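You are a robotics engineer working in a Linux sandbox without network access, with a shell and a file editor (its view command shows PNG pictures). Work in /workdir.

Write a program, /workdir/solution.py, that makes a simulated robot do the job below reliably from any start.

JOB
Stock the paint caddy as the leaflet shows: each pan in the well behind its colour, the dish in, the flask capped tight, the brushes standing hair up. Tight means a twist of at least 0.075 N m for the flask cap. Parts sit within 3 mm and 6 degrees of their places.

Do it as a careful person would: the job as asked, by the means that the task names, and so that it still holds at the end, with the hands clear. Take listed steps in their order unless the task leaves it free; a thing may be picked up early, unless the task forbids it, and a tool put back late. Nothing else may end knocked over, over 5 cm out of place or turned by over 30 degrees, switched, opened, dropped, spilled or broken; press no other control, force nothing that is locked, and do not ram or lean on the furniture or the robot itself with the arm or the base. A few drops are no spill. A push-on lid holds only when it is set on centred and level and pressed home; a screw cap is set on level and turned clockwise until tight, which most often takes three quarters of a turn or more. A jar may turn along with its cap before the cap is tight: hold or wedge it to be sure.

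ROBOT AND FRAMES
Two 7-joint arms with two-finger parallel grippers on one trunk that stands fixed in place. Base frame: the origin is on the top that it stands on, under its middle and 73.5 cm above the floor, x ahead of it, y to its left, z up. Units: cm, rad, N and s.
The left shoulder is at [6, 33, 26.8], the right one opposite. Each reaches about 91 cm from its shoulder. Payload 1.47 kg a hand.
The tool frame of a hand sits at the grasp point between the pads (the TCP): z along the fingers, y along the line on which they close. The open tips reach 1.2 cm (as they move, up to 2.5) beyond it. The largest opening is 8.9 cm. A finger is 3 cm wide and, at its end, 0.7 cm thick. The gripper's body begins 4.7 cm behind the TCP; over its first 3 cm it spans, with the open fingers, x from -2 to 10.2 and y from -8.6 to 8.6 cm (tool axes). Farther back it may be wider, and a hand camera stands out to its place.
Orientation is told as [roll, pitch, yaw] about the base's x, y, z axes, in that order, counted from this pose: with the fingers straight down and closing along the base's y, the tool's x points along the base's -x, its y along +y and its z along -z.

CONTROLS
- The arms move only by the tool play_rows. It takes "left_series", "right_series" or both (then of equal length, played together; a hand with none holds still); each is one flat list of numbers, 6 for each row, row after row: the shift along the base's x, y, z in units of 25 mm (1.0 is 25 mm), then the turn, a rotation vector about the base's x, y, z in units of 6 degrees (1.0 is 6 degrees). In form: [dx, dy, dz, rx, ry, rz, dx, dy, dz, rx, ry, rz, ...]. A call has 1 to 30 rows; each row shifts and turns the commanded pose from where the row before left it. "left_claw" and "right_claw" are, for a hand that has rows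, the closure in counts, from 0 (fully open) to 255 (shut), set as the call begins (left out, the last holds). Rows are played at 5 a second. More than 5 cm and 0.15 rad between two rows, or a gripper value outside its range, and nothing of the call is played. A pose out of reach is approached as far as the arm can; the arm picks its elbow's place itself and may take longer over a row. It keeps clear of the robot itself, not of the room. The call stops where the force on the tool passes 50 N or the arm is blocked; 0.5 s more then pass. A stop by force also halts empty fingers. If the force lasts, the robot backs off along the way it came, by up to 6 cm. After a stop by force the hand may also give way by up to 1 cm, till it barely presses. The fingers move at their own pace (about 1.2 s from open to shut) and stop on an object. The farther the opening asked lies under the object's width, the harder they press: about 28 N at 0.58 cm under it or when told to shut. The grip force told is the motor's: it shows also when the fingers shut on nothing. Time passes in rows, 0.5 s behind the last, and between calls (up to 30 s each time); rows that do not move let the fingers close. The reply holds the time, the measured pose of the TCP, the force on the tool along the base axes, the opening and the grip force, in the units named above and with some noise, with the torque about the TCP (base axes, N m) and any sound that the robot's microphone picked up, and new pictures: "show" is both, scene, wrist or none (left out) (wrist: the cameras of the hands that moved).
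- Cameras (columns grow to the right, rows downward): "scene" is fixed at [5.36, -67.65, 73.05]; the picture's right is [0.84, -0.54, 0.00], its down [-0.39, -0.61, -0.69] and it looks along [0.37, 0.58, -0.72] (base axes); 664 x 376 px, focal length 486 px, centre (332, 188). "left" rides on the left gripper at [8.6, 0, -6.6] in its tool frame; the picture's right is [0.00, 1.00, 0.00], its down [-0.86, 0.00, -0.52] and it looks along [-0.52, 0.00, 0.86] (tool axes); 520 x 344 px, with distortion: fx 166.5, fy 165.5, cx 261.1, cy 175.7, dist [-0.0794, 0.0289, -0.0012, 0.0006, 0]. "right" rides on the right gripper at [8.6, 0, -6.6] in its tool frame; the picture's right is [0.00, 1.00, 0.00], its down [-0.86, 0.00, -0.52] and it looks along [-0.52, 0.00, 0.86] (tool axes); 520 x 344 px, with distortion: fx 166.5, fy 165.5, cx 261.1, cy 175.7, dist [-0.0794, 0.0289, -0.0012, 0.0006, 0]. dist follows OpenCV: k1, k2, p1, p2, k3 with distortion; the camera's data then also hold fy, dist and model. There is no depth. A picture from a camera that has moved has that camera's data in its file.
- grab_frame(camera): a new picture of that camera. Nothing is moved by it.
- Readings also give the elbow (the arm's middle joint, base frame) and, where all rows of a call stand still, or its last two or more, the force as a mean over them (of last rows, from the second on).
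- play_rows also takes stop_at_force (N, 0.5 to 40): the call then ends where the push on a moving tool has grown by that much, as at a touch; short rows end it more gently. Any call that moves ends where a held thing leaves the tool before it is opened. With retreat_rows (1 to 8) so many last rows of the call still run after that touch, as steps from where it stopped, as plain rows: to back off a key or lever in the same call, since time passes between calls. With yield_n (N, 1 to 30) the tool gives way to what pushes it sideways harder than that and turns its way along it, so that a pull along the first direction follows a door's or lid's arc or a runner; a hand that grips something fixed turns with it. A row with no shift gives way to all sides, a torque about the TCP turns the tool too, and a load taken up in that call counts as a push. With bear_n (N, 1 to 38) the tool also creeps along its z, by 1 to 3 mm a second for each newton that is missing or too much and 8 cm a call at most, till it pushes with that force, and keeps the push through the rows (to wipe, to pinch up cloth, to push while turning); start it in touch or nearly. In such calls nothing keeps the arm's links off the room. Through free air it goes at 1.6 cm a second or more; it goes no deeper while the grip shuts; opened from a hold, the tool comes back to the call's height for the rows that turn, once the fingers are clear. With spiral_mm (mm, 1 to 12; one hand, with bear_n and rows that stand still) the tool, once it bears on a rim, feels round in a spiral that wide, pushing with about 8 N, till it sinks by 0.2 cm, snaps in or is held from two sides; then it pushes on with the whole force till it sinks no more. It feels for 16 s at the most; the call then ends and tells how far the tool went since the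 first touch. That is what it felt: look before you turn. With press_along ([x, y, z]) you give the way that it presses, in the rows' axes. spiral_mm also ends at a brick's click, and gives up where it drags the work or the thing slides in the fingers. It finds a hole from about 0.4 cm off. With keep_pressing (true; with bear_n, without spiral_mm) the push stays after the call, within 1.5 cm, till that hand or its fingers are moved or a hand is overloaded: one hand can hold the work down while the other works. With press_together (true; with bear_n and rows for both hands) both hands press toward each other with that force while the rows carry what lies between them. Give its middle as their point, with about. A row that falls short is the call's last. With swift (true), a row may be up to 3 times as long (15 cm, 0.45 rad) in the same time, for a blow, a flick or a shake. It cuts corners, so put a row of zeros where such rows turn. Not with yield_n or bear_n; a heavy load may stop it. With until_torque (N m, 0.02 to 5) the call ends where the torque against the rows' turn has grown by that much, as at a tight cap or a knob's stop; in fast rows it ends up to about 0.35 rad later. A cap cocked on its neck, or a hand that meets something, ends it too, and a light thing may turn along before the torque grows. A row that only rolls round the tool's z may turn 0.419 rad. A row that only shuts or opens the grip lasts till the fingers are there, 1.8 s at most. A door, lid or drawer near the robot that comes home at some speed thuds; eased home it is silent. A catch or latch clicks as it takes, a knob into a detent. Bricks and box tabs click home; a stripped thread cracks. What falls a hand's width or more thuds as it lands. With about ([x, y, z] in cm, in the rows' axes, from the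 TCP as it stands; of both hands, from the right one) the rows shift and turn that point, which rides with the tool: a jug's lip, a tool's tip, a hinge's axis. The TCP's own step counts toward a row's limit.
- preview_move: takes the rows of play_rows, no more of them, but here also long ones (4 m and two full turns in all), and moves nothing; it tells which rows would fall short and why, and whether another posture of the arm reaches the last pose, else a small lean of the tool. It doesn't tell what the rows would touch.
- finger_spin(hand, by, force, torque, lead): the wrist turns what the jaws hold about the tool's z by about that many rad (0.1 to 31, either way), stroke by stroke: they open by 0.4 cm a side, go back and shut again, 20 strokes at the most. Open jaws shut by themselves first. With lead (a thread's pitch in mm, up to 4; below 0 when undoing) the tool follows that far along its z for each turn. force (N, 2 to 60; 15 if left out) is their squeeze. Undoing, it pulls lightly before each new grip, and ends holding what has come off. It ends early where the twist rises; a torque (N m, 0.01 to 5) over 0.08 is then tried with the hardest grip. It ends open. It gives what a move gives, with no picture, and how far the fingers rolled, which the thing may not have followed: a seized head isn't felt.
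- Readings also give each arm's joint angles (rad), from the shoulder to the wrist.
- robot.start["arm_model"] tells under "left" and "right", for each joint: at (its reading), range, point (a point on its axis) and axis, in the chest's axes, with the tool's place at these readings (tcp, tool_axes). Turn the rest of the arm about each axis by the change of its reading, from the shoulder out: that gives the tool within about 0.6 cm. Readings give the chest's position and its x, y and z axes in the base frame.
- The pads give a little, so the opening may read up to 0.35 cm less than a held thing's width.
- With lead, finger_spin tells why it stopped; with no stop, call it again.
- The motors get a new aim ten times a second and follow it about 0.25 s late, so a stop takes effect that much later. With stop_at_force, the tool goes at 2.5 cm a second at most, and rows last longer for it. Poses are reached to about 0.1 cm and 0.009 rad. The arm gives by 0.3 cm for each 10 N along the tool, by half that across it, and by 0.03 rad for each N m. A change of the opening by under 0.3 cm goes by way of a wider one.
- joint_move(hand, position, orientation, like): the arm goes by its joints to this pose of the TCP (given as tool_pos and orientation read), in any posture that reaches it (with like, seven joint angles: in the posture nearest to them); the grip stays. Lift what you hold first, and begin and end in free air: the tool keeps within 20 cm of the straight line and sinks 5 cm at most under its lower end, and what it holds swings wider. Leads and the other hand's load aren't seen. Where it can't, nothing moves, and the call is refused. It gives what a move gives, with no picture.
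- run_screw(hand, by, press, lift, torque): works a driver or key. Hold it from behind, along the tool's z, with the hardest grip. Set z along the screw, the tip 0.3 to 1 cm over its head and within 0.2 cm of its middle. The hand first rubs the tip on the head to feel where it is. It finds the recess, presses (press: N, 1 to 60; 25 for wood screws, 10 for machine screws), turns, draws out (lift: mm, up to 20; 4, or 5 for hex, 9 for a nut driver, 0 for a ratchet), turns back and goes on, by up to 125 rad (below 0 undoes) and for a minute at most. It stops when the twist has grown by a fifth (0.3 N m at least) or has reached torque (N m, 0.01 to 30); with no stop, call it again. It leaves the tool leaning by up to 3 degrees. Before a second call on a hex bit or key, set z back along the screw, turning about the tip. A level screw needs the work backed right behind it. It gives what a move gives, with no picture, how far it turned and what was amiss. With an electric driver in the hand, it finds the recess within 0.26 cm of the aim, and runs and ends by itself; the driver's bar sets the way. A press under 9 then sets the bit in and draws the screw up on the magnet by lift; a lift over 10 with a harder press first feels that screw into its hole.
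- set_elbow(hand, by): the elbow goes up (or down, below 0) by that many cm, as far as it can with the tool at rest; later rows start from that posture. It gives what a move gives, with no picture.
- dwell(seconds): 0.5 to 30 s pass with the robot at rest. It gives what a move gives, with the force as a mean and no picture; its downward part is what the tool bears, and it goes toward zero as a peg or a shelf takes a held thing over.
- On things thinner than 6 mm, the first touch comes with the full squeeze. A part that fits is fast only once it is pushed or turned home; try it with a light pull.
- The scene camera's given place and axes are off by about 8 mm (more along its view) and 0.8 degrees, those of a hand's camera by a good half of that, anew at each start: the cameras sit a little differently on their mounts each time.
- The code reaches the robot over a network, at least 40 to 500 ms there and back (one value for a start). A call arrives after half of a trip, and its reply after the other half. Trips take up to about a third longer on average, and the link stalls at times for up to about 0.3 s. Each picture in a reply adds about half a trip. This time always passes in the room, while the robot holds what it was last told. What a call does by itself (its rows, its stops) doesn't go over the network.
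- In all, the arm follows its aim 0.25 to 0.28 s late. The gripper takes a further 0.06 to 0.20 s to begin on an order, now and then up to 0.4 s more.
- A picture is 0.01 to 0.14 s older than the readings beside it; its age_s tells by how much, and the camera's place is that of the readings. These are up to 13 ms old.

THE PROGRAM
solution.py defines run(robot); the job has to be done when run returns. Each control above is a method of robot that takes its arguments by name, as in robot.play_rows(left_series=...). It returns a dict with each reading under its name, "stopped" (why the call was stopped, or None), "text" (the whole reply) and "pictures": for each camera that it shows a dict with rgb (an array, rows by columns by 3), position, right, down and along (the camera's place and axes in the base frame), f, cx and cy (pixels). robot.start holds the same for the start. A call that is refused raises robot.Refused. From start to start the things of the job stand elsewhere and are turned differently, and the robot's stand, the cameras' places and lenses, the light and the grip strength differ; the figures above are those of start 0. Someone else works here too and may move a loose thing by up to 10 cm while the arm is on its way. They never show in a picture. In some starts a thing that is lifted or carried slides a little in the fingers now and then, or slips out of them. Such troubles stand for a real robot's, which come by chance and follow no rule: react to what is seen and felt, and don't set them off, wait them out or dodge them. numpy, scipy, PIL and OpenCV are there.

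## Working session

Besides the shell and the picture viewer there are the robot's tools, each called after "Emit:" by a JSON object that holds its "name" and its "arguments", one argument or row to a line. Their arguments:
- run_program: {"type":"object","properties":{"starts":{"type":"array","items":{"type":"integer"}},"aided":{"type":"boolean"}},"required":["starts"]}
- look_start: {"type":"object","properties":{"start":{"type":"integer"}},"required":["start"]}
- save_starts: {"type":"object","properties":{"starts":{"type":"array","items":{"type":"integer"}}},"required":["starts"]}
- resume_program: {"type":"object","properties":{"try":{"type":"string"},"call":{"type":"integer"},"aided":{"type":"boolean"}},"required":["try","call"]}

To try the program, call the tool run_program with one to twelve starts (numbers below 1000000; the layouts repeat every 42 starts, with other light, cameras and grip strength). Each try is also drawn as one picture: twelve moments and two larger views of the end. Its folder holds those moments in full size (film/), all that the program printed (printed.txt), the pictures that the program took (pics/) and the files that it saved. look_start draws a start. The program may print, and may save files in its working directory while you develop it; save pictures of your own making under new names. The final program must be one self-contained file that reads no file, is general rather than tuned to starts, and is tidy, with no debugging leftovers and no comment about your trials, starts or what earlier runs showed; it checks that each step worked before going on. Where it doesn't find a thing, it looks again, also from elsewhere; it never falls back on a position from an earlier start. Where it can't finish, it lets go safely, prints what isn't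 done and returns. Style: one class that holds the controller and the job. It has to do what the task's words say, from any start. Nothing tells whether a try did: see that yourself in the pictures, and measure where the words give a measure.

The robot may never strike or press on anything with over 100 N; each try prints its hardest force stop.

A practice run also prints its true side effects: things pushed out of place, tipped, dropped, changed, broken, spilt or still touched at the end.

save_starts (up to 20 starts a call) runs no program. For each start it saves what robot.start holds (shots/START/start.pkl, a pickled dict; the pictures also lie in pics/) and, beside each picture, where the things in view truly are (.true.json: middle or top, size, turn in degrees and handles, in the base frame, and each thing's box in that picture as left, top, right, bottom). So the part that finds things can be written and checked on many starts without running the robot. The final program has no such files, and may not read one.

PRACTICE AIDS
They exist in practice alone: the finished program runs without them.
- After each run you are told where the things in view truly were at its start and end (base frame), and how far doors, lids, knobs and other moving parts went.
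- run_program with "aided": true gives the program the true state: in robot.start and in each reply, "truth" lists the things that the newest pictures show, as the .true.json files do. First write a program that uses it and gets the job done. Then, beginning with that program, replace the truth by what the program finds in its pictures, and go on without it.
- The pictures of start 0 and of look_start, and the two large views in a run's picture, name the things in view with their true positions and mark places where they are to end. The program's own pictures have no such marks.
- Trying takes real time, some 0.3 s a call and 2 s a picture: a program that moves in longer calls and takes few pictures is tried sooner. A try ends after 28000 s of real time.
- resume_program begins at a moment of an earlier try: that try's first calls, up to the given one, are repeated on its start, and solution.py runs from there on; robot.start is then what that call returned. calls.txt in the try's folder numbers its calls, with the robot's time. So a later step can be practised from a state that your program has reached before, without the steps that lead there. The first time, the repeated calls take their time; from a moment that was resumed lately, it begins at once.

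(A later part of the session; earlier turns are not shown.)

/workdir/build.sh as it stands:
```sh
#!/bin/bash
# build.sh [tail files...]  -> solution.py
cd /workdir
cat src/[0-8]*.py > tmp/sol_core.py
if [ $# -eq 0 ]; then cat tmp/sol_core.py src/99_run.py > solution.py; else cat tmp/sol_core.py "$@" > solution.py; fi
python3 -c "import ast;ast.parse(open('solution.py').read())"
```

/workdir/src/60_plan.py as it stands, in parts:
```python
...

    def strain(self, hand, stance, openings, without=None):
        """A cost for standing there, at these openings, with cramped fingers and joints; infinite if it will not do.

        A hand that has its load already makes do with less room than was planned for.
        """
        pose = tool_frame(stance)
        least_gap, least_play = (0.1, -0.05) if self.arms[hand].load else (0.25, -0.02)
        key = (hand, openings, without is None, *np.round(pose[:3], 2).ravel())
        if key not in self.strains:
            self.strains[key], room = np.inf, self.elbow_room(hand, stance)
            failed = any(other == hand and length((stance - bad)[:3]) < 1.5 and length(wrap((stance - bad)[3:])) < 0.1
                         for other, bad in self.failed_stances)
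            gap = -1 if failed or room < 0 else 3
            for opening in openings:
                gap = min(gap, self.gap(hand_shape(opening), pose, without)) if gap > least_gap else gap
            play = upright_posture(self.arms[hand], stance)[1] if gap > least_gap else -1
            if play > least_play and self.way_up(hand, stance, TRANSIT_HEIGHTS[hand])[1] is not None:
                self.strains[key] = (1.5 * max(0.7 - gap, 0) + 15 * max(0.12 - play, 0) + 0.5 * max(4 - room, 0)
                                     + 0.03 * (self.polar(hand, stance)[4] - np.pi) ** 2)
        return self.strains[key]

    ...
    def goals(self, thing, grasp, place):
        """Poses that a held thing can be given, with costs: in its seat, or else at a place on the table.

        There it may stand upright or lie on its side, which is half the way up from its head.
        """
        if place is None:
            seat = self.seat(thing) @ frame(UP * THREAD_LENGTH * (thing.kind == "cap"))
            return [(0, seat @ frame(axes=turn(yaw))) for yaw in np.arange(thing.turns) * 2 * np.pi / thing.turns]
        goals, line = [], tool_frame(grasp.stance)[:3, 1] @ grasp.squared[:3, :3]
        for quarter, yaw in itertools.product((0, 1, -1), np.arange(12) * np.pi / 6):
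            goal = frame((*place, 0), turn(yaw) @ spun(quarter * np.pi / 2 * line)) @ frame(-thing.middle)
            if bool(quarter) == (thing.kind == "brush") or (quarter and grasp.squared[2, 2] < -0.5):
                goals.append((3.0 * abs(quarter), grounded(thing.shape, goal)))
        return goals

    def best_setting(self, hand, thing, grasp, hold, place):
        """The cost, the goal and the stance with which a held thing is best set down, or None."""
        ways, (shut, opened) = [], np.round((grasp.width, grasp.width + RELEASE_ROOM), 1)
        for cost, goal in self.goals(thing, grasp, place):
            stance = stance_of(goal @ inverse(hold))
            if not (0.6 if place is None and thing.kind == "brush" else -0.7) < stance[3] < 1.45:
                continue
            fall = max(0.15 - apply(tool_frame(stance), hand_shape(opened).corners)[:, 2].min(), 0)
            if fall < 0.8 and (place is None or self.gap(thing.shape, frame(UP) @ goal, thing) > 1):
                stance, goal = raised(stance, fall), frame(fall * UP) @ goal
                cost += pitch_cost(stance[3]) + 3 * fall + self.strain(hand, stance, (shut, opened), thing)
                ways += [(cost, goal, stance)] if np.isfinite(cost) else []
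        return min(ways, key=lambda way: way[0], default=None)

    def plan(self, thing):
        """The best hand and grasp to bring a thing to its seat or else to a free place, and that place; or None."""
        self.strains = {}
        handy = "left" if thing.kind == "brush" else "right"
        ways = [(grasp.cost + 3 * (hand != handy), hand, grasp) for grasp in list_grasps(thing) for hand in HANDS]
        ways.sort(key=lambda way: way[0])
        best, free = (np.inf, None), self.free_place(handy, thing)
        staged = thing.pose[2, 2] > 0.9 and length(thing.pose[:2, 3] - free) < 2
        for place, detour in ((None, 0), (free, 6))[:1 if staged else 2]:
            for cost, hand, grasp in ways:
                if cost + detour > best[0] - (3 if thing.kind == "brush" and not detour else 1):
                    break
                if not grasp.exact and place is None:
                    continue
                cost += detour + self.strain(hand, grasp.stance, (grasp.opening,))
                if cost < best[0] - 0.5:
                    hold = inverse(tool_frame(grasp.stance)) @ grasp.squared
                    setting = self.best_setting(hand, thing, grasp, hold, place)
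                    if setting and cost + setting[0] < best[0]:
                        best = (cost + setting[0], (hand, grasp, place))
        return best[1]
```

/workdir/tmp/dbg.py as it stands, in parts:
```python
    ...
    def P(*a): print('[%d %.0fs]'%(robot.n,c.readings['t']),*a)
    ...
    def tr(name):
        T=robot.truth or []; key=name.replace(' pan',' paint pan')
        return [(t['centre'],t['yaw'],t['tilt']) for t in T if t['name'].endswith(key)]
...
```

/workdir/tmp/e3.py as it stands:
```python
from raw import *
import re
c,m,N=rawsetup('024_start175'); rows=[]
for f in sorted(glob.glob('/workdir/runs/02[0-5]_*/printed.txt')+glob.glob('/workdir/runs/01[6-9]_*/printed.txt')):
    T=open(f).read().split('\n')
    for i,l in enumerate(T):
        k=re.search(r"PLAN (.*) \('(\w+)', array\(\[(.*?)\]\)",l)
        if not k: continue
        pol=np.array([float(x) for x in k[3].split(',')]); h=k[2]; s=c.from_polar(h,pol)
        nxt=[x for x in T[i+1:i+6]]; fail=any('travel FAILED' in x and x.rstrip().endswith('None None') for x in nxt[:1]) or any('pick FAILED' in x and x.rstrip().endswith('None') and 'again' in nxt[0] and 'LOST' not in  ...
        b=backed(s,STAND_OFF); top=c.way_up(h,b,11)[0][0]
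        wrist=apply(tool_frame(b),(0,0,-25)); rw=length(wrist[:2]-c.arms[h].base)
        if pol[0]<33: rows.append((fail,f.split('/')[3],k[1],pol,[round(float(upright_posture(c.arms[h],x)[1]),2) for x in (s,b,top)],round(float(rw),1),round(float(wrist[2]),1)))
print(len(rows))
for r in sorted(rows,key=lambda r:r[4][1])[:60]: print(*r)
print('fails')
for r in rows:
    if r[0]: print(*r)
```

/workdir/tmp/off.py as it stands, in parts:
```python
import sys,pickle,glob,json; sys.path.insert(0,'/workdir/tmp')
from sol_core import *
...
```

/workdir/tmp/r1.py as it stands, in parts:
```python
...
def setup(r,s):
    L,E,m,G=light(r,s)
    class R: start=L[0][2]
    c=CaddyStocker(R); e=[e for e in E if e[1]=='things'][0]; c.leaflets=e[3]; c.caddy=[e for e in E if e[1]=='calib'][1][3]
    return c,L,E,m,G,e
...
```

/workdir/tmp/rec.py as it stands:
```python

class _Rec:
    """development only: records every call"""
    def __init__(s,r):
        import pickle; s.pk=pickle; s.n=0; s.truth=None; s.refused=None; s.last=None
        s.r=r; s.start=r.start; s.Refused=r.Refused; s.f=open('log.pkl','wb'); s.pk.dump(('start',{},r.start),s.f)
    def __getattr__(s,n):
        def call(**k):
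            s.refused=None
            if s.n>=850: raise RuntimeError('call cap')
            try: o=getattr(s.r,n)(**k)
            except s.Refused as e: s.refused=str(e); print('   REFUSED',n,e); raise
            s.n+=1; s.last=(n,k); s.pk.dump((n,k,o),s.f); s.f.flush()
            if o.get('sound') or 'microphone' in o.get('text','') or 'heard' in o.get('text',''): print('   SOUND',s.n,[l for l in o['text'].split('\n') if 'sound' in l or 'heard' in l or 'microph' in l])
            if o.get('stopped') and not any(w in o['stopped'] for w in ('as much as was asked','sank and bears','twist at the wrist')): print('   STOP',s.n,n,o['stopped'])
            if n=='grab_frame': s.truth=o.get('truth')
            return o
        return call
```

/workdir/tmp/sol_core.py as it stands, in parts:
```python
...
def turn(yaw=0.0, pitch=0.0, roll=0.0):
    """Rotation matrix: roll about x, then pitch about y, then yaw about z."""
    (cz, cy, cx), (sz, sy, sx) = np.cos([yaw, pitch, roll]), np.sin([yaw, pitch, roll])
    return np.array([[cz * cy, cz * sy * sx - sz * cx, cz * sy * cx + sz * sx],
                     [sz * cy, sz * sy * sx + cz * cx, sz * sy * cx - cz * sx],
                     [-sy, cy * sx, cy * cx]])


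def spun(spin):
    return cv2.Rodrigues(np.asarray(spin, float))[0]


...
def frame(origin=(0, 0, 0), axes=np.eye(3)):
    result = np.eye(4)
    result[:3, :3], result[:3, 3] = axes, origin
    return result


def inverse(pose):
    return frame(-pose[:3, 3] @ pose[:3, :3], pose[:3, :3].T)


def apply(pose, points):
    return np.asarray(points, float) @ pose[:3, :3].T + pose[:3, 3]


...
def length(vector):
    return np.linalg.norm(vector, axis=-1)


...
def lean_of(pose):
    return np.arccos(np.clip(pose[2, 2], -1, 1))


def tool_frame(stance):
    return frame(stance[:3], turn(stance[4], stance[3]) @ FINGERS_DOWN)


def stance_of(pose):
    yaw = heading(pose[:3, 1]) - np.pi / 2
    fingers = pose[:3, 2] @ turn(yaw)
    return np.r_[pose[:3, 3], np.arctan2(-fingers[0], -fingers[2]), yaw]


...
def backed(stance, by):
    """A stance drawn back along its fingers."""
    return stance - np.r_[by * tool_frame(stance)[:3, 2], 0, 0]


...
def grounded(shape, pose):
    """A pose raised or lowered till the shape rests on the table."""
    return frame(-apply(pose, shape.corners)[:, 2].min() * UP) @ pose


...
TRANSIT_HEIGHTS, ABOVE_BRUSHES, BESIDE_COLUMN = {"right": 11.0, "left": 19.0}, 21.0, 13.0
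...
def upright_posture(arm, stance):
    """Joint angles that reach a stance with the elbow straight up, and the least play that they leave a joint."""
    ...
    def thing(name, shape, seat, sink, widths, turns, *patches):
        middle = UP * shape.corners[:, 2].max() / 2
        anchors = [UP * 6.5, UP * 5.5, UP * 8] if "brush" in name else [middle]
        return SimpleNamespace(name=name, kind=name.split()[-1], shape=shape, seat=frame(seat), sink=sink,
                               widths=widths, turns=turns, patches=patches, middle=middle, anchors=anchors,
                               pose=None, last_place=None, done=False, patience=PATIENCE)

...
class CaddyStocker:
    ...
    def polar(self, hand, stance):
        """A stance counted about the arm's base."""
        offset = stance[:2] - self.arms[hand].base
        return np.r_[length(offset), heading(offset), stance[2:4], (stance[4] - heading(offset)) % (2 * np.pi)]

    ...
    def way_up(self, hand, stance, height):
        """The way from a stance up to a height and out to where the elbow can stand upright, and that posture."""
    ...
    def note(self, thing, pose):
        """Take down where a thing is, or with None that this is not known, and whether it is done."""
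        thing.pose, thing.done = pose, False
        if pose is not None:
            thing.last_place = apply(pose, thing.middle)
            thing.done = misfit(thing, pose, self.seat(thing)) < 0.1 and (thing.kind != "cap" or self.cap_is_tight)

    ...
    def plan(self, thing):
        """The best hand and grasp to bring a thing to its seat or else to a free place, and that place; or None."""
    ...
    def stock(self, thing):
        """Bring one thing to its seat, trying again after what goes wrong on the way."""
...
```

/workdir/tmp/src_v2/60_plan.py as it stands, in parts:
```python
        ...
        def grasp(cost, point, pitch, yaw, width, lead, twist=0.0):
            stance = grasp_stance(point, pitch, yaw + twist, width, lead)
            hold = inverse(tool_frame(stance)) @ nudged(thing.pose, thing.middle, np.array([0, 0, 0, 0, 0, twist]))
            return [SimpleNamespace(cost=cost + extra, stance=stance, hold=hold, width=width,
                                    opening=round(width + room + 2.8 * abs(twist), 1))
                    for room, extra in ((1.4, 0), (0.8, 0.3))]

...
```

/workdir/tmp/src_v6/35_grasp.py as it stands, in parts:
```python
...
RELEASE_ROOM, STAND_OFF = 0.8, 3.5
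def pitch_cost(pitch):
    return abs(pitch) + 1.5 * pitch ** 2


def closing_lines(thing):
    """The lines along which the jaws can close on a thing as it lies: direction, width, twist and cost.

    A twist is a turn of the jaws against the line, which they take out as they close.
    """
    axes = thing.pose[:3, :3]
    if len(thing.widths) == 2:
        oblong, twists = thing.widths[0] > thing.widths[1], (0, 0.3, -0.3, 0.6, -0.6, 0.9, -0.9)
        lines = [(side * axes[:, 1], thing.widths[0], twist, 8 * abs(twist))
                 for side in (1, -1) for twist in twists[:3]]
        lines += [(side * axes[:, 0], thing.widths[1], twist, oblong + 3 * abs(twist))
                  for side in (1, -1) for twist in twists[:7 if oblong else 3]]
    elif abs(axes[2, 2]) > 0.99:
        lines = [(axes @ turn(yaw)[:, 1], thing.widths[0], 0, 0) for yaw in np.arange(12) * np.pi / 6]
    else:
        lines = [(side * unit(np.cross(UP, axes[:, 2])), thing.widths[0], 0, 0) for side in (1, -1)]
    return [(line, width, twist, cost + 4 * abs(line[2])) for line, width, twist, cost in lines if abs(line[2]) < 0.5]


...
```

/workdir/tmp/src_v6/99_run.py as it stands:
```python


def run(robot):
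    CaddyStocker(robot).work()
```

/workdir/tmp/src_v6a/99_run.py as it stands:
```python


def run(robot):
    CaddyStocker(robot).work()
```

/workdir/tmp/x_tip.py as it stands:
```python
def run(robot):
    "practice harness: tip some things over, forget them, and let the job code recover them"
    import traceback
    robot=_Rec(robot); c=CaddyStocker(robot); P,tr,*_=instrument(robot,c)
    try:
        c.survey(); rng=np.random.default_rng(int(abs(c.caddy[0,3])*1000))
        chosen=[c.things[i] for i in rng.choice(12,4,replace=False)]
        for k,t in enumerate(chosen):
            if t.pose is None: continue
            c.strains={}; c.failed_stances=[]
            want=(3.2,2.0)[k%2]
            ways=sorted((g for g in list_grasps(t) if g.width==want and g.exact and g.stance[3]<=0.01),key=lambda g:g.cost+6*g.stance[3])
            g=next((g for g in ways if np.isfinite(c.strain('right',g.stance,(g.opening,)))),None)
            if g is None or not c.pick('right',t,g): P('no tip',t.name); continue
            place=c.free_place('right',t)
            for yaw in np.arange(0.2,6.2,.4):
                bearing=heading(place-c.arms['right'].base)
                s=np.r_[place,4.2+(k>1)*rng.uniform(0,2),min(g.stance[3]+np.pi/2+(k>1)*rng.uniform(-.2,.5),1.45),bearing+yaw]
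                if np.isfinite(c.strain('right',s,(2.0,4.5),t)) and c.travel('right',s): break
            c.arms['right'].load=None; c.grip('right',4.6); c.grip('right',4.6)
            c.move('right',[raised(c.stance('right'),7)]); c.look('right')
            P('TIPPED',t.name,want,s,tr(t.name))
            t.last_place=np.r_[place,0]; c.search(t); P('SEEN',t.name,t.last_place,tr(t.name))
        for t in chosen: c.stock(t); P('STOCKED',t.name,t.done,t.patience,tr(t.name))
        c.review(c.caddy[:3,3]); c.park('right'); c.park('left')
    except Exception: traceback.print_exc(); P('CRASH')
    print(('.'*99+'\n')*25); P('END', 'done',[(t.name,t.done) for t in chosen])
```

```bash
cd /workdir/tmp; sed -i "s/; h=k\[2\]; s=c.from_polar(h,pol)/; h=k[2]\n        if len(pol)!=5: continue\n        s=c.from_polar(h,pol)/" e3.py; python3 e3.py
```

```text
542
True 016_start67 pink pan [11.6   0.37  3.21  1.07  1.2 ] [-0.02, 0.01, 0.08] 31.1 16.9
False 021_start142 blue pan [24.53  1.36  3.63 -0.5   0.93] [0.07, 0.01, 0.03] 19.7 28.6
True 016_start74 blue pan [11.05 -0.14  3.57  0.75  5.69] [0.01, 0.02, 0.05] 29.2 24.4
True 018_start50 teal pan [20.49  1.7   3.42  0.9   2.24] [0.04, 0.03, 0.0] 18.7 21.1
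True 016_start74 blue pan [10.56  0.12  3.42  0.9   1.02] [0.02, 0.04, 0.1] 29.3 21.1
False 018_start63 blue pan [21.39  1.25  3.17  0.    0.37] [0.01, 0.04, 0.1] 21.4 31.7
False 019_start50 beige pan [21.6  -0.    3.17  0.    4.61] [0.02, 0.04, 0.11] 21.6 31.7
False 019_start63 blue pan [21.47  1.25  3.17  0.    0.37] [0.02, 0.04, 0.1] 21.5 31.7
False 023_start156 beige pan [21.54  0.54  3.17  0.    4.67] [0.02, 0.04, 0.11] 21.5 31.7
False 023_start163 grey pan [21.6   0.04  3.17  0.    1.59] [0.02, 0.04, 0.11] 21.6 31.7
False 023_start163 teal pan [21.49 -0.17  3.17  0.    4.64] [0.02, 0.04, 0.1] 21.5 31.7
True 016_start57 orange pan [10.83  0.83  3.53  0.75  0.75] [0.03, 0.05, 0.09] 28.3 24.4
True 016_start67 pink pan [11.64  0.38  3.59 -0.5   4.32] [-0.02, 0.05, 0.13] 21.1 28.6
False 021_start132 teal pan [21.88  0.02  3.17  0.    1.91] [0.03, 0.05, 0.12] 21.9 31.7
True 023_start155 teal pan [11.69  0.12  3.42  0.9   1.06] [0.03, 0.05, 0.11] 29.8 21.1
False 016_start57 grey pan [15.92  0.22  3.59 -0.5   1.6 ] [0.01, 0.06, 0.11] 21.3 28.6
True 016_start67 pink pan [11.69  0.37  3.59  0.5   1.17] [-0.01, 0.06, 0.13] 21.2 28.6
False 018_start57 grey pan [15.86  0.22  3.59 -0.5   1.61] [0.01, 0.06, 0.11] 21.3 28.6
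False 019_start57 grey pan [15.92  0.22  3.59 -0.5   1.61] [0.01, 0.06, 0.11] 21.4 28.6
False 019_start74 pink pan [21.94 -0.15  3.17  0.    2.02] [0.03, 0.06, 0.12] 21.9 31.7
True 020_start104 blue pan [14.24  1.22  3.59  0.5   0.43] [0.05, 0.06, 0.08] 27.3 28.6
False 021_start137 pink pan [22.21  0.18  3.17  0.    4.55] [0.04, 0.06, 0.13] 22.2 31.7
False 023_start152 blue pan [22.14  1.18  3.17  0.    2.11] [0.04, 0.06, 0.12] 22.1 31.7
False 023_start152 pink pan [21.96  0.3   3.17  0.    1.68] [0.03, 0.06, 0.12] 22.0 31.7
False 023_start156 blue pan [22.06  1.03  3.17  0.    2.98] [0.04, 0.06, 0.12] 22.1 31.7
False 023_start162 pink pan [22.21  0.27  3.17  0.    4.43] [0.04, 0.06, 0.13] 22.2 31.7
True 016_start57 teal pan [11.77 -0.27  3.42  0.9   5.  ] [0.04, 0.07, 0.15] 28.0 21.1
True 016_start67 pink pan [11.51  0.35  3.42  0.9   1.22] [0.03, 0.07, 0.14] 28.4 21.1
False 020_start122 pink pan [22.52  0.25  3.17  0.    4.54] [0.05, 0.07, 0.13] 22.5 31.7
False 021_start136 blue pan [20.54  1.38  3.63 -0.5   1.33] [0.06, 0.07, 0.11] 21.8 28.6
False 021_start142 orange pan [13.65 -0.13  3.42  0.9   5.21] [0.05, 0.07, 0.13] 31.2 21.1
False 021_start144 beige pan [22.41  0.51  3.17  0.    4.26] [0.05, 0.07, 0.13] 22.4 31.7
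False 021_start148 pink pan [22.49  0.27  3.17  0.    4.39] [0.05, 0.07, 0.13] 22.5 31.7
False 023_start142 teal pan [22.47 -0.    3.17  0.    1.58] [0.05, 0.07, 0.13] 22.5 31.7
False 023_start155 pink pan [22.29  0.22  3.17  0.    4.31] [0.05, 0.07, 0.13] 22.3 31.7
False 023_start159 pink pan [22.51  0.24  3.17  0.    3.01] [0.05, 0.07, 0.13] 22.5 31.7
False 019_start63 beige pan [22.77  0.47  3.17  0.    4.02] [0.06, 0.08, 0.14] 22.8 31.7
False 020_start104 pink pan [22.81 -0.21  3.17  0.    1.67] [0.06, 0.08, 0.14] 22.8 31.7
False 020_start104 beige pan [22.66  0.    3.17  0.    4.29] [0.06, 0.08, 0.14] 22.7 31.7
False 021_start140 pink pan [22.79  0.25  3.17  0.    4.42] [0.06, 0.08, 0.14] 22.8 31.7
False 021_start143 beige pan [22.71  0.49  3.17  0.    2.55] [0.06, 0.08, 0.14] 22.7 31.7
False 021_start148 beige pan [22.54  0.49  3.17  0.    3.58] [0.05, 0.08, 0.13] 22.5 31.7
False 023_start156 brown pan [22.76  0.26  3.17  0.    4.47] [0.06, 0.08, 0.14] 22.8 31.7
False 023_start156 teal pan [22.56 -0.01  3.17  0.    1.84] [0.05, 0.08, 0.14] 22.6 31.7
False 023_start157 pink pan [22.68  0.22  3.17  0.    4.37] [0.06, 0.08, 0.14] 22.7 31.7
False 023_start157 beige pan [22.55  0.43  3.17  0.    4.45] [0.05, 0.08, 0.13] 22.6 31.7
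False 018_start63 beige pan [22.88  0.47  3.17  0.    4.03] [0.06, 0.09, 0.14] 22.9 31.7
False 020_start118 blue pan [23.08  1.16  3.17  0.    0.87] [0.07, 0.09, 0.15] 23.1 31.7
False 020_start118 pink pan [22.99  0.22  3.17  0.    4.58] [0.07, 0.09, 0.15] 23.0 31.7
False 020_start87 pink pan [22.92  0.27  3.17  0.    3.15] [0.07, 0.09, 0.15] 22.9 31.7
False 023_start150 pink pan [22.95  0.24  3.17  0.    4.39] [0.07, 0.09, 0.15] 22.9 31.7
True 016_start57 orange pan [10.49  0.79  3.59 -0.5   3.91] [0.03, 0.1, 0.19] 22.4 28.6
False 020_start93 beige pan [23.36  0.51  3.17  0.    4.06] [0.08, 0.1, 0.16] 23.4 31.7
False 021_start137 teal pan [23.39 -0.    3.17  0.    1.97] [0.08, 0.1, 0.16] 23.4 31.7
False 021_start140 grey pan [11.83  0.72  3.53  0.75  0.99] [0.08, 0.1, 0.15] 27.7 24.4
False 021_start148 green pan [23.39  0.04  3.17  0.    4.69] [0.08, 0.1, 0.16] 23.4 31.7
False 023_start152 teal pan [23.16  0.04  3.17  0.    2.68] [0.07, 0.1, 0.15] 23.2 31.7
False 016_start57 green pan [23.57  0.05  3.17  0.    1.72] [0.09, 0.11, 0.16] 23.6 31.7
False 016_start74 beige pan [17.98  0.08  3.59 -0.5   1.61] [0.07, 0.11, 0.16] 23.0 28.6
False 016_start74 teal pan [23.52 -0.38  3.17  0.    1.61] [0.09, 0.11, 0.16] 23.5 31.7
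fails
True 016_start57 orange pan [10.49  0.79  3.59 -0.5   3.91] [0.03, 0.1, 0.19] 22.4 28.6
True 016_start57 orange pan [10.83  0.83  3.53  0.75  0.75] [0.03, 0.05, 0.09] 28.3 24.4
True 016_start57 teal pan [11.77 -0.27  3.42  0.9   5.  ] [0.04, 0.07, 0.15] 28.0 21.1
True 016_start67 pink pan [11.52  0.33  3.53  0.75  1.23] [0.11, 0.14, 0.21] 25.7 24.4
True 016_start67 pink pan [11.54  0.35  3.58  0.62  1.21] [0.06, 0.13, 0.2] 23.3 26.8
True 016_start67 pink pan [11.51  0.35  3.42  0.9   1.22] [0.03, 0.07, 0.14] 28.4 21.1
True 016_start67 pink pan [11.6   0.37  3.21  1.07  1.2 ] [-0.02, 0.01, 0.08] 31.1 16.9
True 016_start67 pink pan [11.64  0.38  3.59 -0.5   4.32] [-0.02, 0.05, 0.13] 21.1 28.6
True 016_start67 pink pan [11.69  0.37  3.59  0.5   1.17] [-0.01, 0.06, 0.13] 21.2 28.6
True 016_start74 blue pan [10.28 -0.07  3.63 -0.5   2.83] [0.07, 0.14, 0.23] 23.7 28.6
True 016_start74 blue pan [ 9.85 -0.05  3.63 -0.5   3.11] [0.06, 0.14, 0.24] 23.5 28.6
True 016_start74 blue pan [ 9.82 -0.04  3.63 -0.5   3.43] [0.05, 0.13, 0.23] 23.2 28.6
True 016_start74 blue pan [10.66 -0.11  3.63 -0.5   2.58] [0.06, 0.13, 0.22] 23.4 28.6
True 016_start74 blue pan [10.56  0.12  3.42  0.9   1.02] [0.02, 0.04, 0.1] 29.3 21.1
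True 016_start74 blue pan [11.05 -0.14  3.57  0.75  5.69] [0.01, 0.02, 0.05] 29.2 24.4
True 018_start50 grey pan [25.93  0.84  5.97  0.    0.54] [0.18, 0.21, 0.23] 25.9 34.5
True 018_start50 grey pan [25.79  0.84  5.97  0.    3.68] [0.17, 0.21, 0.23] 25.8 34.5
True 018_start50 grey pan [25.97  0.84  6.3  -0.3   3.65] [0.42, 0.48, 0.5] 33.6 33.5
True 018_start50 grey pan [26.3   0.9   5.97  0.    3.67] [0.19, 0.23, 0.25] 26.3 34.5
True 018_start50 grey pan [26.19  0.9   5.97  0.    0.49] [0.19, 0.22, 0.24] 26.2 34.5
True 018_start50 brown pan [28.35  0.9   5.97  0.    3.62] [0.26, 0.29, 0.31] 28.4 34.5
True 018_start50 brown pan [28.4   0.9   5.97  0.    0.46] [0.26, 0.29, 0.31] 28.4 34.5
True 018_start50 brown pan [28.05  0.94  5.97  0.    3.62] [0.25, 0.28, 0.3] 28.1 34.5
True 018_start50 brown pan [27.97  0.94  5.97  0.    0.46] [0.25, 0.28, 0.3] 28.0 34.5
True 018_start50 beige pan [30.39  0.98  5.97  0.    3.55] [0.33, 0.36, 0.37] 30.4 34.5
True 018_start50 beige pan [30.55  0.99  6.3  -0.3   3.57] [0.58, 0.64, 0.66] 38.4 33.5
True 018_start50 beige pan [29.97  1.02  5.97  0.    0.43] [0.31, 0.34, 0.34] 30.0 34.5
True 018_start50 teal pan [20.49  1.7   3.42  0.9   2.24] [0.04, 0.03, 0.0] 18.7 21.1
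True 018_start57 orange pan [32.68 -0.94  6.22  0.9   2.49] [0.22, 0.14, 0.11] 20.2 23.9
True 018_start57 orange pan [32.14 -0.97  6.01  1.07  2.54] [0.13, 0.11, 0.06] 18.3 19.7
True 018_start57 grey pan [31.59  1.15  5.97  0.    0.44] [0.35, 0.35, 0.35] 31.6 34.5
True 018_start74 grey pan [13.06 -0.69  3.59 -0.5   2.13] [0.06, 0.13, 0.18] 23.4 28.6
True 019_start74 blue pan [ 9.8  -0.05  3.63 -0.5   3.12] [0.06, 0.14, 0.24] 23.5 28.6
True 019_start74 blue pan [10.3  -0.03  3.63 -0.5   3.38] [0.07, 0.15, 0.24] 23.8 28.6
True 020_start104 blue pan [14.24  1.22  3.59  0.5   0.43] [0.05, 0.06, 0.08] 27.3 28.6
True 021_start137 black pan [32.69  0.35  3.17  0.    1.16] [0.26, 0.4, 0.45] 32.7 31.7
True 023_start155 teal pan [11.69  0.12  3.42  0.9   1.06] [0.03, 0.05, 0.11] 29.8 21.1
```

```bash
cd /workdir/tmp; sed -i 's/PLAN (\.\*) /PLAN (.*?) /' e3.py; sed -i 's/^for r in sorted(rows.*/for r in sorted((r for r in rows if abs(r[3][3])>.2 and r[3][0]>19),key=lambda r:r[5])[:45]: print(*r)/; /^print(.fails.)/,$d' e3.py; python3 e3.py
```

```text
628
True 025_start0 orange pan [28.68  0.39  3.35  0.9   3.58] [0.08, -0.04, -0.22] 12.7 21.1
True 025_start1 blue pan [26.83  0.37  2.73  0.9   2.59] [0.07, -0.04, -0.2] 14.1 20.4
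True 025_start1 blue pan [27.22  0.36  3.23 -0.5   5.74] [0.09, -0.02, -0.07] 17.1 28.2
True 018_start57 orange pan [32.14 -0.97  6.01  1.07  2.54] [0.13, 0.11, 0.06] 18.3 19.7
True 018_start50 teal pan [20.49  1.7   3.42  0.9   2.24] [0.04, 0.03, 0.0] 18.7 21.1
False 018_start50 purple pan [27.52  0.65  6.22  0.9   3.92] [0.11, 0.06, 0.04] 19.5 23.9
False 021_start142 blue pan [24.53  1.36  3.63 -0.5   0.93] [0.07, 0.01, 0.03] 19.7 28.6
False 025_start0 orange pan [29.19  0.37  3.32  0.9   3.89] [0.18, 0.13, 0.07] 19.9 21.0
False 025_start0 orange pan [29.09  0.37  3.35  0.9   3.9 ] [0.18, 0.13, 0.07] 20.0 21.1
True 018_start57 orange pan [32.68 -0.94  6.22  0.9   2.49] [0.22, 0.14, 0.11] 20.2 23.9
False 025_start0 orange pan [29.39  0.38  3.28  0.9   3.9 ] [0.18, 0.14, 0.08] 20.2 21.0
False 025_start0 orange pan [29.47  0.38  3.27  0.9   3.91] [0.18, 0.15, 0.09] 20.5 21.0
False 025_start0 orange pan [29.44  0.38  3.33  0.9   3.92] [0.19, 0.16, 0.1] 20.7 21.0
False 016_start47 beige pan [31.05 -0.83  3.58  0.62  2.45] [0.26, 0.16, 0.11] 21.1 26.8
False 018_start47 beige pan [31.05 -0.83  3.58  0.62  2.44] [0.26, 0.16, 0.11] 21.3 26.8
False 025_start1 blue pan [27.19  0.38  2.73  0.9   2.27] [0.15, 0.16, 0.1] 21.4 20.4
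False 021_start136 blue pan [20.54  1.38  3.63 -0.5   1.33] [0.06, 0.07, 0.11] 21.8 28.6
True 018_start50 purple pan [28.07  0.74  6.65 -0.3   5.63] [0.09, 0.09, 0.1] 22.0 33.9
True 018_start50 purple pan [29.27  0.69  6.65 -0.3   5.74] [0.11, 0.1, 0.11] 22.5 33.9
False 018_start50 teal pan [21.16  1.47  3.19  0.9   4.23] [0.14, 0.16, 0.14] 22.5 20.9
True 018_start50 purple pan [28.17  0.73  6.65 -0.3   5.43] [0.14, 0.14, 0.15] 23.5 33.9
False 018_start50 beige pan [21.61 -0.    3.5  -0.3   4.61] [0.11, 0.14, 0.18] 24.0 30.7
False 020_start122 yellow pan [19.7   0.28  3.59 -0.5   4.7 ] [0.12, 0.15, 0.19] 24.1 28.6
False 021_start139 blue pan [19.92  0.67  3.5  -0.3   4.28] [0.12, 0.16, 0.21] 24.7 30.7
False 019_start43 blue pan [19.53  0.57  3.5  -0.3   4.19] [0.12, 0.17, 0.22] 24.8 30.7
False 020_start88 pink pan [21.41 -0.2   3.5  -0.3   1.85] [0.14, 0.17, 0.22] 25.1 30.7
False 016_start43 blue pan [19.88  0.58  3.5  -0.3   4.17] [0.14, 0.18, 0.23] 25.3 30.7
False 016_start43 teal pan [19.89 -0.07  3.59 -0.5   4.59] [0.16, 0.2, 0.24] 25.5 28.6
False 019_start43 teal pan [19.87 -0.07  3.59 -0.5   4.59] [0.16, 0.2, 0.23] 25.5 28.6
False 021_start139 teal pan [20.17 -0.04  3.59 -0.5   1.67] [0.16, 0.2, 0.23] 25.5 28.6
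False 019_start43 pink pan [21.53  0.27  3.5  -0.3   4.35] [0.16, 0.2, 0.24] 25.7 30.7
False 020_start87 grey pan [20.8   0.08  3.59 -0.5   4.64] [0.17, 0.2, 0.24] 25.7 28.6
False 020_start88 beige pan [20.91  0.06  3.5  -0.3   4.26] [0.16, 0.2, 0.24] 25.7 30.7
False 016_start43 pink pan [21.6   0.27  3.5  -0.3   4.35] [0.16, 0.2, 0.24] 25.8 30.7
False 023_start161 blue pan [19.69 -0.49  3.5  -0.3   4.03] [0.15, 0.2, 0.25] 25.8 30.7
False 025_start1 pink pan [21.51  0.26  3.5  -0.3   4.34] [0.16, 0.2, 0.24] 25.8 30.7
True 018_start50 purple pan [28.86  0.7   6.73 -0.5   5.16] [0.24, 0.24, 0.24] 26.0 31.7
True 018_start50 purple pan [28.1   0.76  6.65 -0.3   5.08] [0.22, 0.23, 0.24] 26.3 33.9
False 020_start93 blue pan [19.52  1.26  3.55 -0.3   2.39] [0.17, 0.22, 0.27] 26.3 30.8
False 016_start67 teal pan [22.49  0.02  3.5  -0.3   1.9 ] [0.18, 0.22, 0.26] 26.4 30.7
False 016_start67 grey pan [19.2   0.36  3.5  -0.3   3.76] [0.17, 0.22, 0.27] 26.5 30.7
True 018_start50 purple pan [28.96  0.71  6.65 -0.3   5.14] [0.23, 0.24, 0.25] 26.6 33.9
False 021_start142 teal pan [22.47  0.    3.59 -0.5   4.69] [0.21, 0.23, 0.27] 26.6 28.6
False 023_start159 blue pan [20.17  0.59  3.5  -0.3   3.96] [0.18, 0.23, 0.28] 26.6 30.7
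True 018_start50 purple pan [28.72  0.71  6.72  0.62  1.99] [0.26, 0.26, 0.27] 26.7 29.9
```

```bash
cd /workdir; python3 - <<'EOF'
def sub(f,a,b):
    s=open(f).read(); assert s.count(a)==1,(f,a,s.count(a)); open(f,'w').write(s.replace(a,b))
f='src/60_plan.py'
sub(f,'''            play = upright_posture(self.arms[hand], stance)[1] if gap > least_gap else -1
            if play > least_play and self.way_up(hand, stance, TRANSIT_HEIGHTS[hand])[1] is not None:
''','''            play = self.joint_play(hand, stance) if gap > least_gap else -1
            if play > least_play:
''')
sub(f,'''    def strain(self, hand,''','''    def joint_play(self, hand, stance):
        """The least play that a joint has at a stance and at the top of the way down to it."""
        way, angles = self.way_up(hand, backed(stance, STAND_OFF), TRANSIT_HEIGHTS[hand])
        return -1 if angles is None else min(upright_posture(self.arms[hand], end)[1] for end in (stance, way[0]))

    def strain(self, hand,''')
sub(f,'''        There it may stand upright or lie on its side, which is half the way up from its head.
''','''        There it may stand upright, lie on its side, which is half the way up from its head,
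        or lie as it did, if it was too hemmed in to be turned.
''')
sub(f,'''        goals, line = [], tool_frame(grasp.stance)[:3, 1] @ grasp.squared[:3, :3]
        for quarter, yaw in itertools.product((0, 1, -1), np.arange(12) * np.pi / 6):
            goal = frame((*place, 0), turn(yaw) @ spun(quarter * np.pi / 2 * line)) @ frame(-thing.middle)
            if bool(quarter) == (thing.kind == "brush") or (quarter and grasp.squared[2, 2] < -0.5):
                goals.append((3.0 * abs(quarter), grounded(thing.shape, goal)))
        return goals
''','''        lay, attitudes = grasp.squared[:3, :3], [] if thing.kind == "brush" else [(0, np.eye(3))]
        if thing.kind == "brush" or lay[2, 2] < -0.5:
            attitudes += [(3, spun(side * np.pi / 2 * tool_frame(grasp.stance)[:3, 1] @ lay)) for side in (1, -1)]
        if thing.kind != "brush" and lay[2, 2] < 0.5 and length(grasp.squared[:2, 3] - place) > 3:
            attitudes += [(15, lay)]
        return [(cost, grounded(thing.shape, frame((*place, 0), turn(yaw) @ axes) @ frame(-thing.middle)))
                for cost, axes in attitudes for yaw in np.arange(12) * np.pi / 6]
''')
sub(f,'''    def best_setting(self, hand, thing, grasp, hold, place):
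        """The cost, the goal and the stance with which a held thing is best set down, or None."""
        ways, (shut, opened) = [], np.round((grasp.width, grasp.width + RELEASE_ROOM), 1)
        for cost, goal in self.goals(thing, grasp, place):
            stance = stance_of(goal @ inverse(hold))
            if not (0.6 if place is None and thing.kind == "brush" else -0.7) < stance[3] < 1.45:
                continue
''','''    def best_setting(self, hand, thing, grasp, hold, place, limit=np.inf):
        """The cost, the goal and the stance with which a held thing is best set down; None if none is under limit."""
        best, (shut, opened) = None, np.round((grasp.width, grasp.width + RELEASE_ROOM), 1)
        least_pitch = 0.6 if place is None and thing.kind == "brush" else -0.7
        for cost, goal in self.goals(thing, grasp, place):
            stance = stance_of(goal @ inverse(hold))
            cost += pitch_cost(stance[3])
            if cost >= limit or not least_pitch < stance[3] < 1.45:
                continue
''')
sub(f,'''                cost += pitch_cost(stance[3]) + 3 * fall + self.strain(hand, stance, (shut, opened), thing)
                ways += [(cost, goal, stance)] if np.isfinite(cost) else []
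        return min(ways, key=lambda way: way[0], default=None)
''','''                cost += 3 * fall + self.strain(hand, stance, (shut, opened), thing)
                if cost < limit:
                    best, limit = (cost, goal, stance), cost
        return best
''')
sub(f,'''                    setting = self.best_setting(hand, thing, grasp, hold, place)
                    if setting and cost + setting[0] < best[0]:
''','''                    setting = self.best_setting(hand, thing, grasp, hold, place, best[0] - cost)
                    if setting:
''')
f='src/35_grasp.py'
sub(f,'''    A twist is a turn of the jaws against the line, which they take out as they close.
''','''    A twist is a turn of the jaws against the line, which they take out as they close on an upright thing.
''')
sub(f,'''        oblong, twists = thing.widths[0] > thing.widths[1], (0, 0.3, -0.3, 0.6, -0.6, 0.9, -0.9)
''','''        oblong = thing.widths[0] > thing.widths[1]
        twists = (0, 0.3, -0.3, 0.6, -0.6, 0.9, -0.9) if axes[2, 2] > 0.7 else (0,)
''')
EOF
./build.sh; cat tmp/p2.py; cat tmp/p3.py; nproc
```

```text
from p1 import *
def sim(s,verbose=False):
    c=make(s); red=c.things[-1]
    if red.pose is not None:
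        for t,d,r in ((c.things[-3],3.5,.2),(c.things[-2],-3.5,.1)):
            side=unit(np.cross(UP,red.pose[:3,2])); t.pose=frame(red.pose[:3,2]*0+side*d+UP*r)@red.pose
    out=[]; t0=time.time()
    for t in c.things:
        if t.pose is None: 
            if t.kind!='cap': out.append(t.name+' unknown')
            t.pose=c.caddy@t.seat; continue
        for k in range(3):
            t1=time.time(); w=c.plan(t)
            if w is None: out.append('!!!! %s NO PLAN r=%.1f'%(t.name,length(t.pose[:2,3]-c.arms['right'].base))); break
            h,g,place=w; hold=inverse(tool_frame(g.stance))@g.squared; cost,goal,st=c.best_setting(h,t,g,hold,place)
            p0=upright_posture(c.arms[h],g.stance)[1]; p1=upright_posture(c.arms[h],st)[1]
            dep=apply(t.pose,g.anchor)[2]-apply(tool_frame(g.stance),hand_shape(round(g.width,1)).corners)[:,2].min()
            if verbose or place is not None or min(p0,p1)<.08 or (t.kind!='brush' and (abs(g.stance[3])>.55 or h=='left' or g.width==2)) or (t.kind=='brush' and (h=='right' or g.stance[3]!=-.5)) or time.time()-t1>4:
                out.append('%s %s%s r%.1f>%.1f p%.2f>%.2f w%.1f o%.1f d%.2f play %.2f %.2f %.0fs'%(t.name,h[0],'' if place is None else ' STAGE',c.polar(h,g.stance)[0],c.polar(h,st)[0],g.stance[3],st[3],g.width,g.opening,dep,p0,p1,time.time()-t1))
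            t.pose=goal
            if place is None: t.pose=c.caddy@t.seat; break
    print(s,'%.0fs'%(time.time()-t0),*out,sep='\n    ',flush=True)
if __name__=='__main__':
    a=sys.argv[1:]; v=a[0]=='v'
    for s in a[v:]: sim(int(s),v)
"plans with the caddy moved"
from p1 import *
def sim(s,dx,dy,dyaw):
    c=make(s); c.caddy=slid(c.caddy,np.array([dx,dy,np.radians(dyaw)])); red=c.things[-1]
    if red.pose is not None:
        for t,d,r in ((c.things[-3],3.5,.2),(c.things[-2],-3.5,.1)):
            side=unit(np.cross(UP,red.pose[:3,2])); t.pose=frame(red.pose[:3,2]*0+side*d+UP*r)@red.pose
    out=[]; t0=time.time()
    for t in c.things:
        if t.pose is None and t.kind=='pan': t.pose=frame((*c.free_place('right',t),0),turn(1.4))
        if t.pose is not None and gap_between(t.shape,t.pose,CADDY,c.caddy)<1: out.append(t.name+' overlap'); t.pose=frame((*c.free_place('right',t),0),turn(1.4)) if t.kind!='brush' else None
    for t in c.things:
        if t.pose is None: t.pose=c.caddy@t.seat; continue
        for k in range(3):
            t1=time.time(); w=c.plan(t)
            if w is None: out.append('!!!! %s NO PLAN seat %s'%(t.name,c.seat(t)[:2,3].round(1))); t.pose=c.seat(t); break
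            h,g,place=w; hold=inverse(tool_frame(g.stance))@g.squared; cost,goal,st=c.best_setting(h,t,g,hold,place)
            if place is not None or (h=='left')!=(t.kind=='brush') or time.time()-t1>8:
                out.append('%s %s%s seat %s p%.2f>%.2f w%.1f %.0fs'%(t.name,h[0],'' if place is None else ' STAGE',c.seat(t)[:2,3].round(1),g.stance[3],st[3],g.width,time.time()-t1))
            t.pose=goal
            if place is None: t.pose=c.caddy@t.seat; break
    print((s,dx,dy,dyaw),c.caddy[:2,3].round(1),'%.0fs'%(time.time()-t0),*out,sep='\n    ',flush=True)
for a in sys.argv[1:]: sim(*map(int,a.split(',')))
2
```

```bash
cd /workdir/tmp; head -20 p1.py; mkdir -p old; cp solution_run024.py old/sol_core.py; cp p1.py p2.py old/; sed "s#/workdir/tmp'#/workdir/tmp/old'#" off.py > old/off.py; sed "s#/workdir/tmp'#/workdir/tmp/old'#" v.py > old/v.py; (cd old; OMP_NUM_THREADS=1 OPENBLAS_NUM_THREADS=1 python3 p2.py v $(seq 0 41) > ../plan_old.txt 2>&1 &) ; OMP_NUM_THREADS=1 OPENBLAS_NUM_THREADS=1 nohup python3 p2.py v $(seq 0 41) > plan_new.txt 2>&1 & sleep 560; tail -3 /workdir/tmp/plan_new.txt; grep -cE '^[0-9]' /workdir/tmp/plan_new.txt /workdir/tmp/plan_old.txt
```

```text
from off import *
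import time
class FR:
    Refused=Exception
def make(s):
    r=FR(); r.start=pickle.load(open(f'/workdir/shots/{s}/start.pkl','rb')); c=CaddyStocker(r); T=truth(s)
    cad=T['paint caddy']; c.caddy=frame((*cad['centre'][:2],0),turn(np.radians(cad['yaw'])))
    c.leaflets=[frame((max(cad['centre'][0]+27,max(v['centre'][0] for v in T.values())+5),cad['centre'][1],0))]
    for t in c.things:
        k=[v for n,v in T.items() if n.endswith(t.name.replace(' pan',' paint pan'))]
        if not k: continue
        k=k[0]
        if t.kind=='brush': t.pose=frame(k['centre'],turn(np.radians(k['yaw']),np.pi/2))@frame((0,0,-8)); t.k=k
        else: t.pose=frame((*k['centre'][:2],0),turn(np.radians(k['yaw']))); c.bare_places.append(t.pose[:2,3])
    return c
if __name__=='__main__':
    c=make(7)
    for t in c.things: print(t.name,None if t.pose is None else (t.pose[:3,3],t.pose[:3,2]))
    print(list(truth(7)))
    black brush l r36.0>45.7 p-0.50>1.07 w1.1 o2.5 d0.97 play 0.79 0.36 1s
    blue brush l r30.2>41.3 p-0.50>1.07 w0.9 o2.3 d0.97 play 0.63 0.15 1s
    red brush l r33.0>38.0 p-0.50>1.07 w0.7 o2.1 d0.97 play 0.72 0.19 0s
/workdir/tmp/plan_new.txt:10
/workdir/tmp/plan_old.txt:14
```

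```bash
cd /workdir/tmp; pgrep -af "p2.py" | cut -c1-80; grep -E '^[0-9]' plan_new.txt | tr '\n' ';'; echo; grep -E '^[0-9]' plan_old.txt | tr '\n' ';'; echo; n=$(wc -l < plan_new.txt); diff <(sed -E 's/ [0-9]+s$//' plan_old.txt | head -$n) <(sed -E 's/ [0-9]+s$//' plan_new.txt) | head -80
```

```text
0;1;2;3;4;5;6;7;8;9;10;11;12;13;14;15;16;17;18;19;20;21;22;23;24;25;26;27;28;29;30;31;32;33;34;35;36;37;38;39;40;41;
0;1;2;3;4;5;6;7;8;9;10;11;12;13;14;15;16;17;18;19;20;21;22;23;24;25;26;27;28;29;30;31;32;33;34;35;36;37;38;39;40;41;
59c59
<     red brush l r31.4>35.3 p-0.50>1.07 w0.7 o2.1 d0.97 play 0.60 0.13
---
>     red brush l r31.4>35.9 p-0.50>1.07 w0.7 o2.1 d0.97 play 0.60 0.28
218c218
<     red brush l r29.0>36.4 p-0.50>1.07 w0.7 o2.1 d0.97 play 0.61 0.16
---
>     red brush l r29.0>36.6 p-0.50>1.07 w0.7 o2.1 d0.97 play 0.61 0.22
295c295
<     red brush l r29.9>34.3 p-0.50>1.07 w0.7 o2.1 d0.97 play 0.58 0.16
---
>     red brush l r29.9>34.5 p-0.50>1.07 w0.7 o2.1 d0.97 play 0.58 0.22
591c591
<     red brush l r19.9>34.3 p-0.50>1.07 w0.7 o2.1 d0.97 play 0.38 0.15
---
>     red brush l r19.9>34.6 p-0.50>1.07 w0.7 o2.1 d0.97 play 0.38 0.22
727c727
<     red brush l r30.8>34.3 p-0.50>1.07 w0.7 o2.1 d0.97 play 0.59 0.12
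---
>     red brush l r30.8>34.9 p-0.50>1.07 w0.7 o2.1 d0.97 play 0.59 0.26
766c766
<     red brush l r23.0>35.2 p-0.50>1.07 w0.7 o2.1 d0.97 play 0.35 0.14
---
>     red brush l r23.0>35.5 p-0.50>1.07 w0.7 o2.1 d0.97 play 0.35 0.23
777c777
<     grey pan r r15.3>32.5 p0.75>0.75 w3.2 o4.6 d0.03 play 0.18 0.23
---
>     grey pan r r15.3>33.6 p0.75>0.75 w3.2 o4.6 d0.03 play 0.18 0.12
785c785
<     blue brush l r28.3>36.9 p-0.50>1.07 w0.9 o2.3 d0.97 play 0.47 0.18
---
>     blue brush l r28.3>37.0 p-0.50>1.07 w0.9 o2.3 d0.97 play 0.47 0.21
```

```bash
cd /workdir/tmp; cat > e4.py <<'EOF'
from r1 import *
for a in sys.argv[1:]:
    s,name,n=a.split(','); name+=' pan'; c,L,E,m,G,e=setup('025',s)
    st=[x for x in E if x[1]=='state' and x[0]<=int(n)][-1]; c.caddy=st[2]
    c.bare_places=[apply(p,np.zeros(3))[:2] for k,p in e[2].items() if p is not None and 'brush' not in k]
    for t in c.things: t.pose,t.done,t.last_place=st[4][t.name]
    t=next(t for t in c.things if t.name==name)
    for k in range(5):
        t0=time.time(); w=c.plan(t)
        if w is None: print(a,'None %.0fs'%(time.time()-t0)); break
        h,g,place=w; hold=inverse(tool_frame(g.stance))@g.squared; cost,goal,sx=c.best_setting(h,t,g,hold,place)
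        print(a,h,c.polar(h,g.stance),g.width,g.opening,'->',place,'pitch %.2f'%sx[3],'tilt',round(np.degrees(lean_of(t.pose))),'>',round(np.degrees(lean_of(goal))),'%.0fs'%(time.time()-t0),flush=True)
        if place is None: break
        c.note(t,goal)
EOF
(OMP_NUM_THREADS=1 OPENBLAS_NUM_THREADS=1 python3 e4.py 1,grey,230 2,pink,195 1,blue,230 > e4a.txt 2>&1 &); OMP_NUM_THREADS=1 OPENBLAS_NUM_THREADS=1 timeout 550 python3 e4.py 7,blue,291 0,orange,299 7,blue,191; sleep 5; cat e4a.txt
```

```text
7,blue,291 right [35.419  0.101  2.848  0.     3.578] 3.2 4.6 -> [ 40. -22.] pitch 0.00 tilt 90 > 90 15s
7,blue,291 right [33.904  0.3    3.061  0.9    3.378] 3.2 4.6 -> [ 40. -22.] pitch -0.67 tilt 90 > 0 22s
7,blue,291 right [35.728  0.313  3.567  0.     3.353] 3.2 4.6 -> None pitch 0.00 tilt 0 > 0 1s
0,orange,299 right [38.582  0.177  2.611  1.07   4.237] 2.0 3.4 -> [ 34.  -20.5] pitch -0.50 tilt 180 > 90 37s
0,orange,299 None 21s
7,blue,191 right [45.131  0.389  2.796  0.9    4.883] 3.2 4.6 -> [ 40. -22.] pitch -0.67 tilt 180 > 90 22s
7,blue,191 right [33.899  0.301  3.363  0.9    3.364] 3.2 4.6 -> [ 40. -22.] pitch -0.67 tilt 90 > 0 25s
7,blue,191 right [35.728  0.313  3.567  0.     3.353] 3.2 4.6 -> None pitch 0.00 tilt 0 > 0 1s
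1,grey,230 right [47.613  0.773  2.87   0.     3.7  ] 3.2 4.6 -> [ 44.5 -26.5] pitch -0.00 tilt 90 > 90 6s
1,grey,230 left [70.486 -1.016  2.904 -0.5    1.3  ] 3.2 4.6 -> [ 44.5 -26.5] pitch 1.07 tilt 90 > 0 18s
1,grey,230 right [39.032  0.167  3.684  0.     4.546] 3.2 4.6 -> None pitch 0.00 tilt 0 > 0 1s
2,pink,195 right [31.025  0.363  4.134 -0.5    3.632] 3.2 3.9 -> [ 35.5 -17.5] pitch -0.50 tilt 90 > 90 6s
2,pink,195 right [34.438  0.458  2.904 -0.5    2.489] 3.2 4.6 -> [ 35.5 -17.5] pitch 1.07 tilt 90 > 0 21s
2,pink,195 right [33.316  0.484  3.684  0.     1.087] 3.2 4.6 -> None pitch 0.00 tilt 0 > 0 1s
1,blue,230 left [61.723 -1.153  2.732  0.9    4.107] 3.2 4.6 -> [ 44.5 -26.5] pitch -0.67 tilt 90 > 0 15s
1,blue,230 right [39.032  0.167  3.567  0.     5.593] 3.2 4.6 -> None pitch 0.00 tilt 0 > 0 1s
```

```bash
cd /workdir; python3 - <<'EOF'
s=open('tmp/x_tip.py').read()
s=s.replace("for t in chosen: c.stock(t); P('STOCKED',t.name,t.done,t.patience,tr(t.name))","for t in chosen*2: c.stock(t); P('STOCKED',t.name,t.done,t.patience,tr(t.name))")
s=s.replace("print(('.'*99+'\\n')*25); ","print(('.'*99+'\\n')*25); ")
open('tmp/x_tip.py','w').write(s)
EOF
./build.sh tmp/rec.py tmp/dbg.py tmp/x_tip.py
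```

```text
(no output)
```

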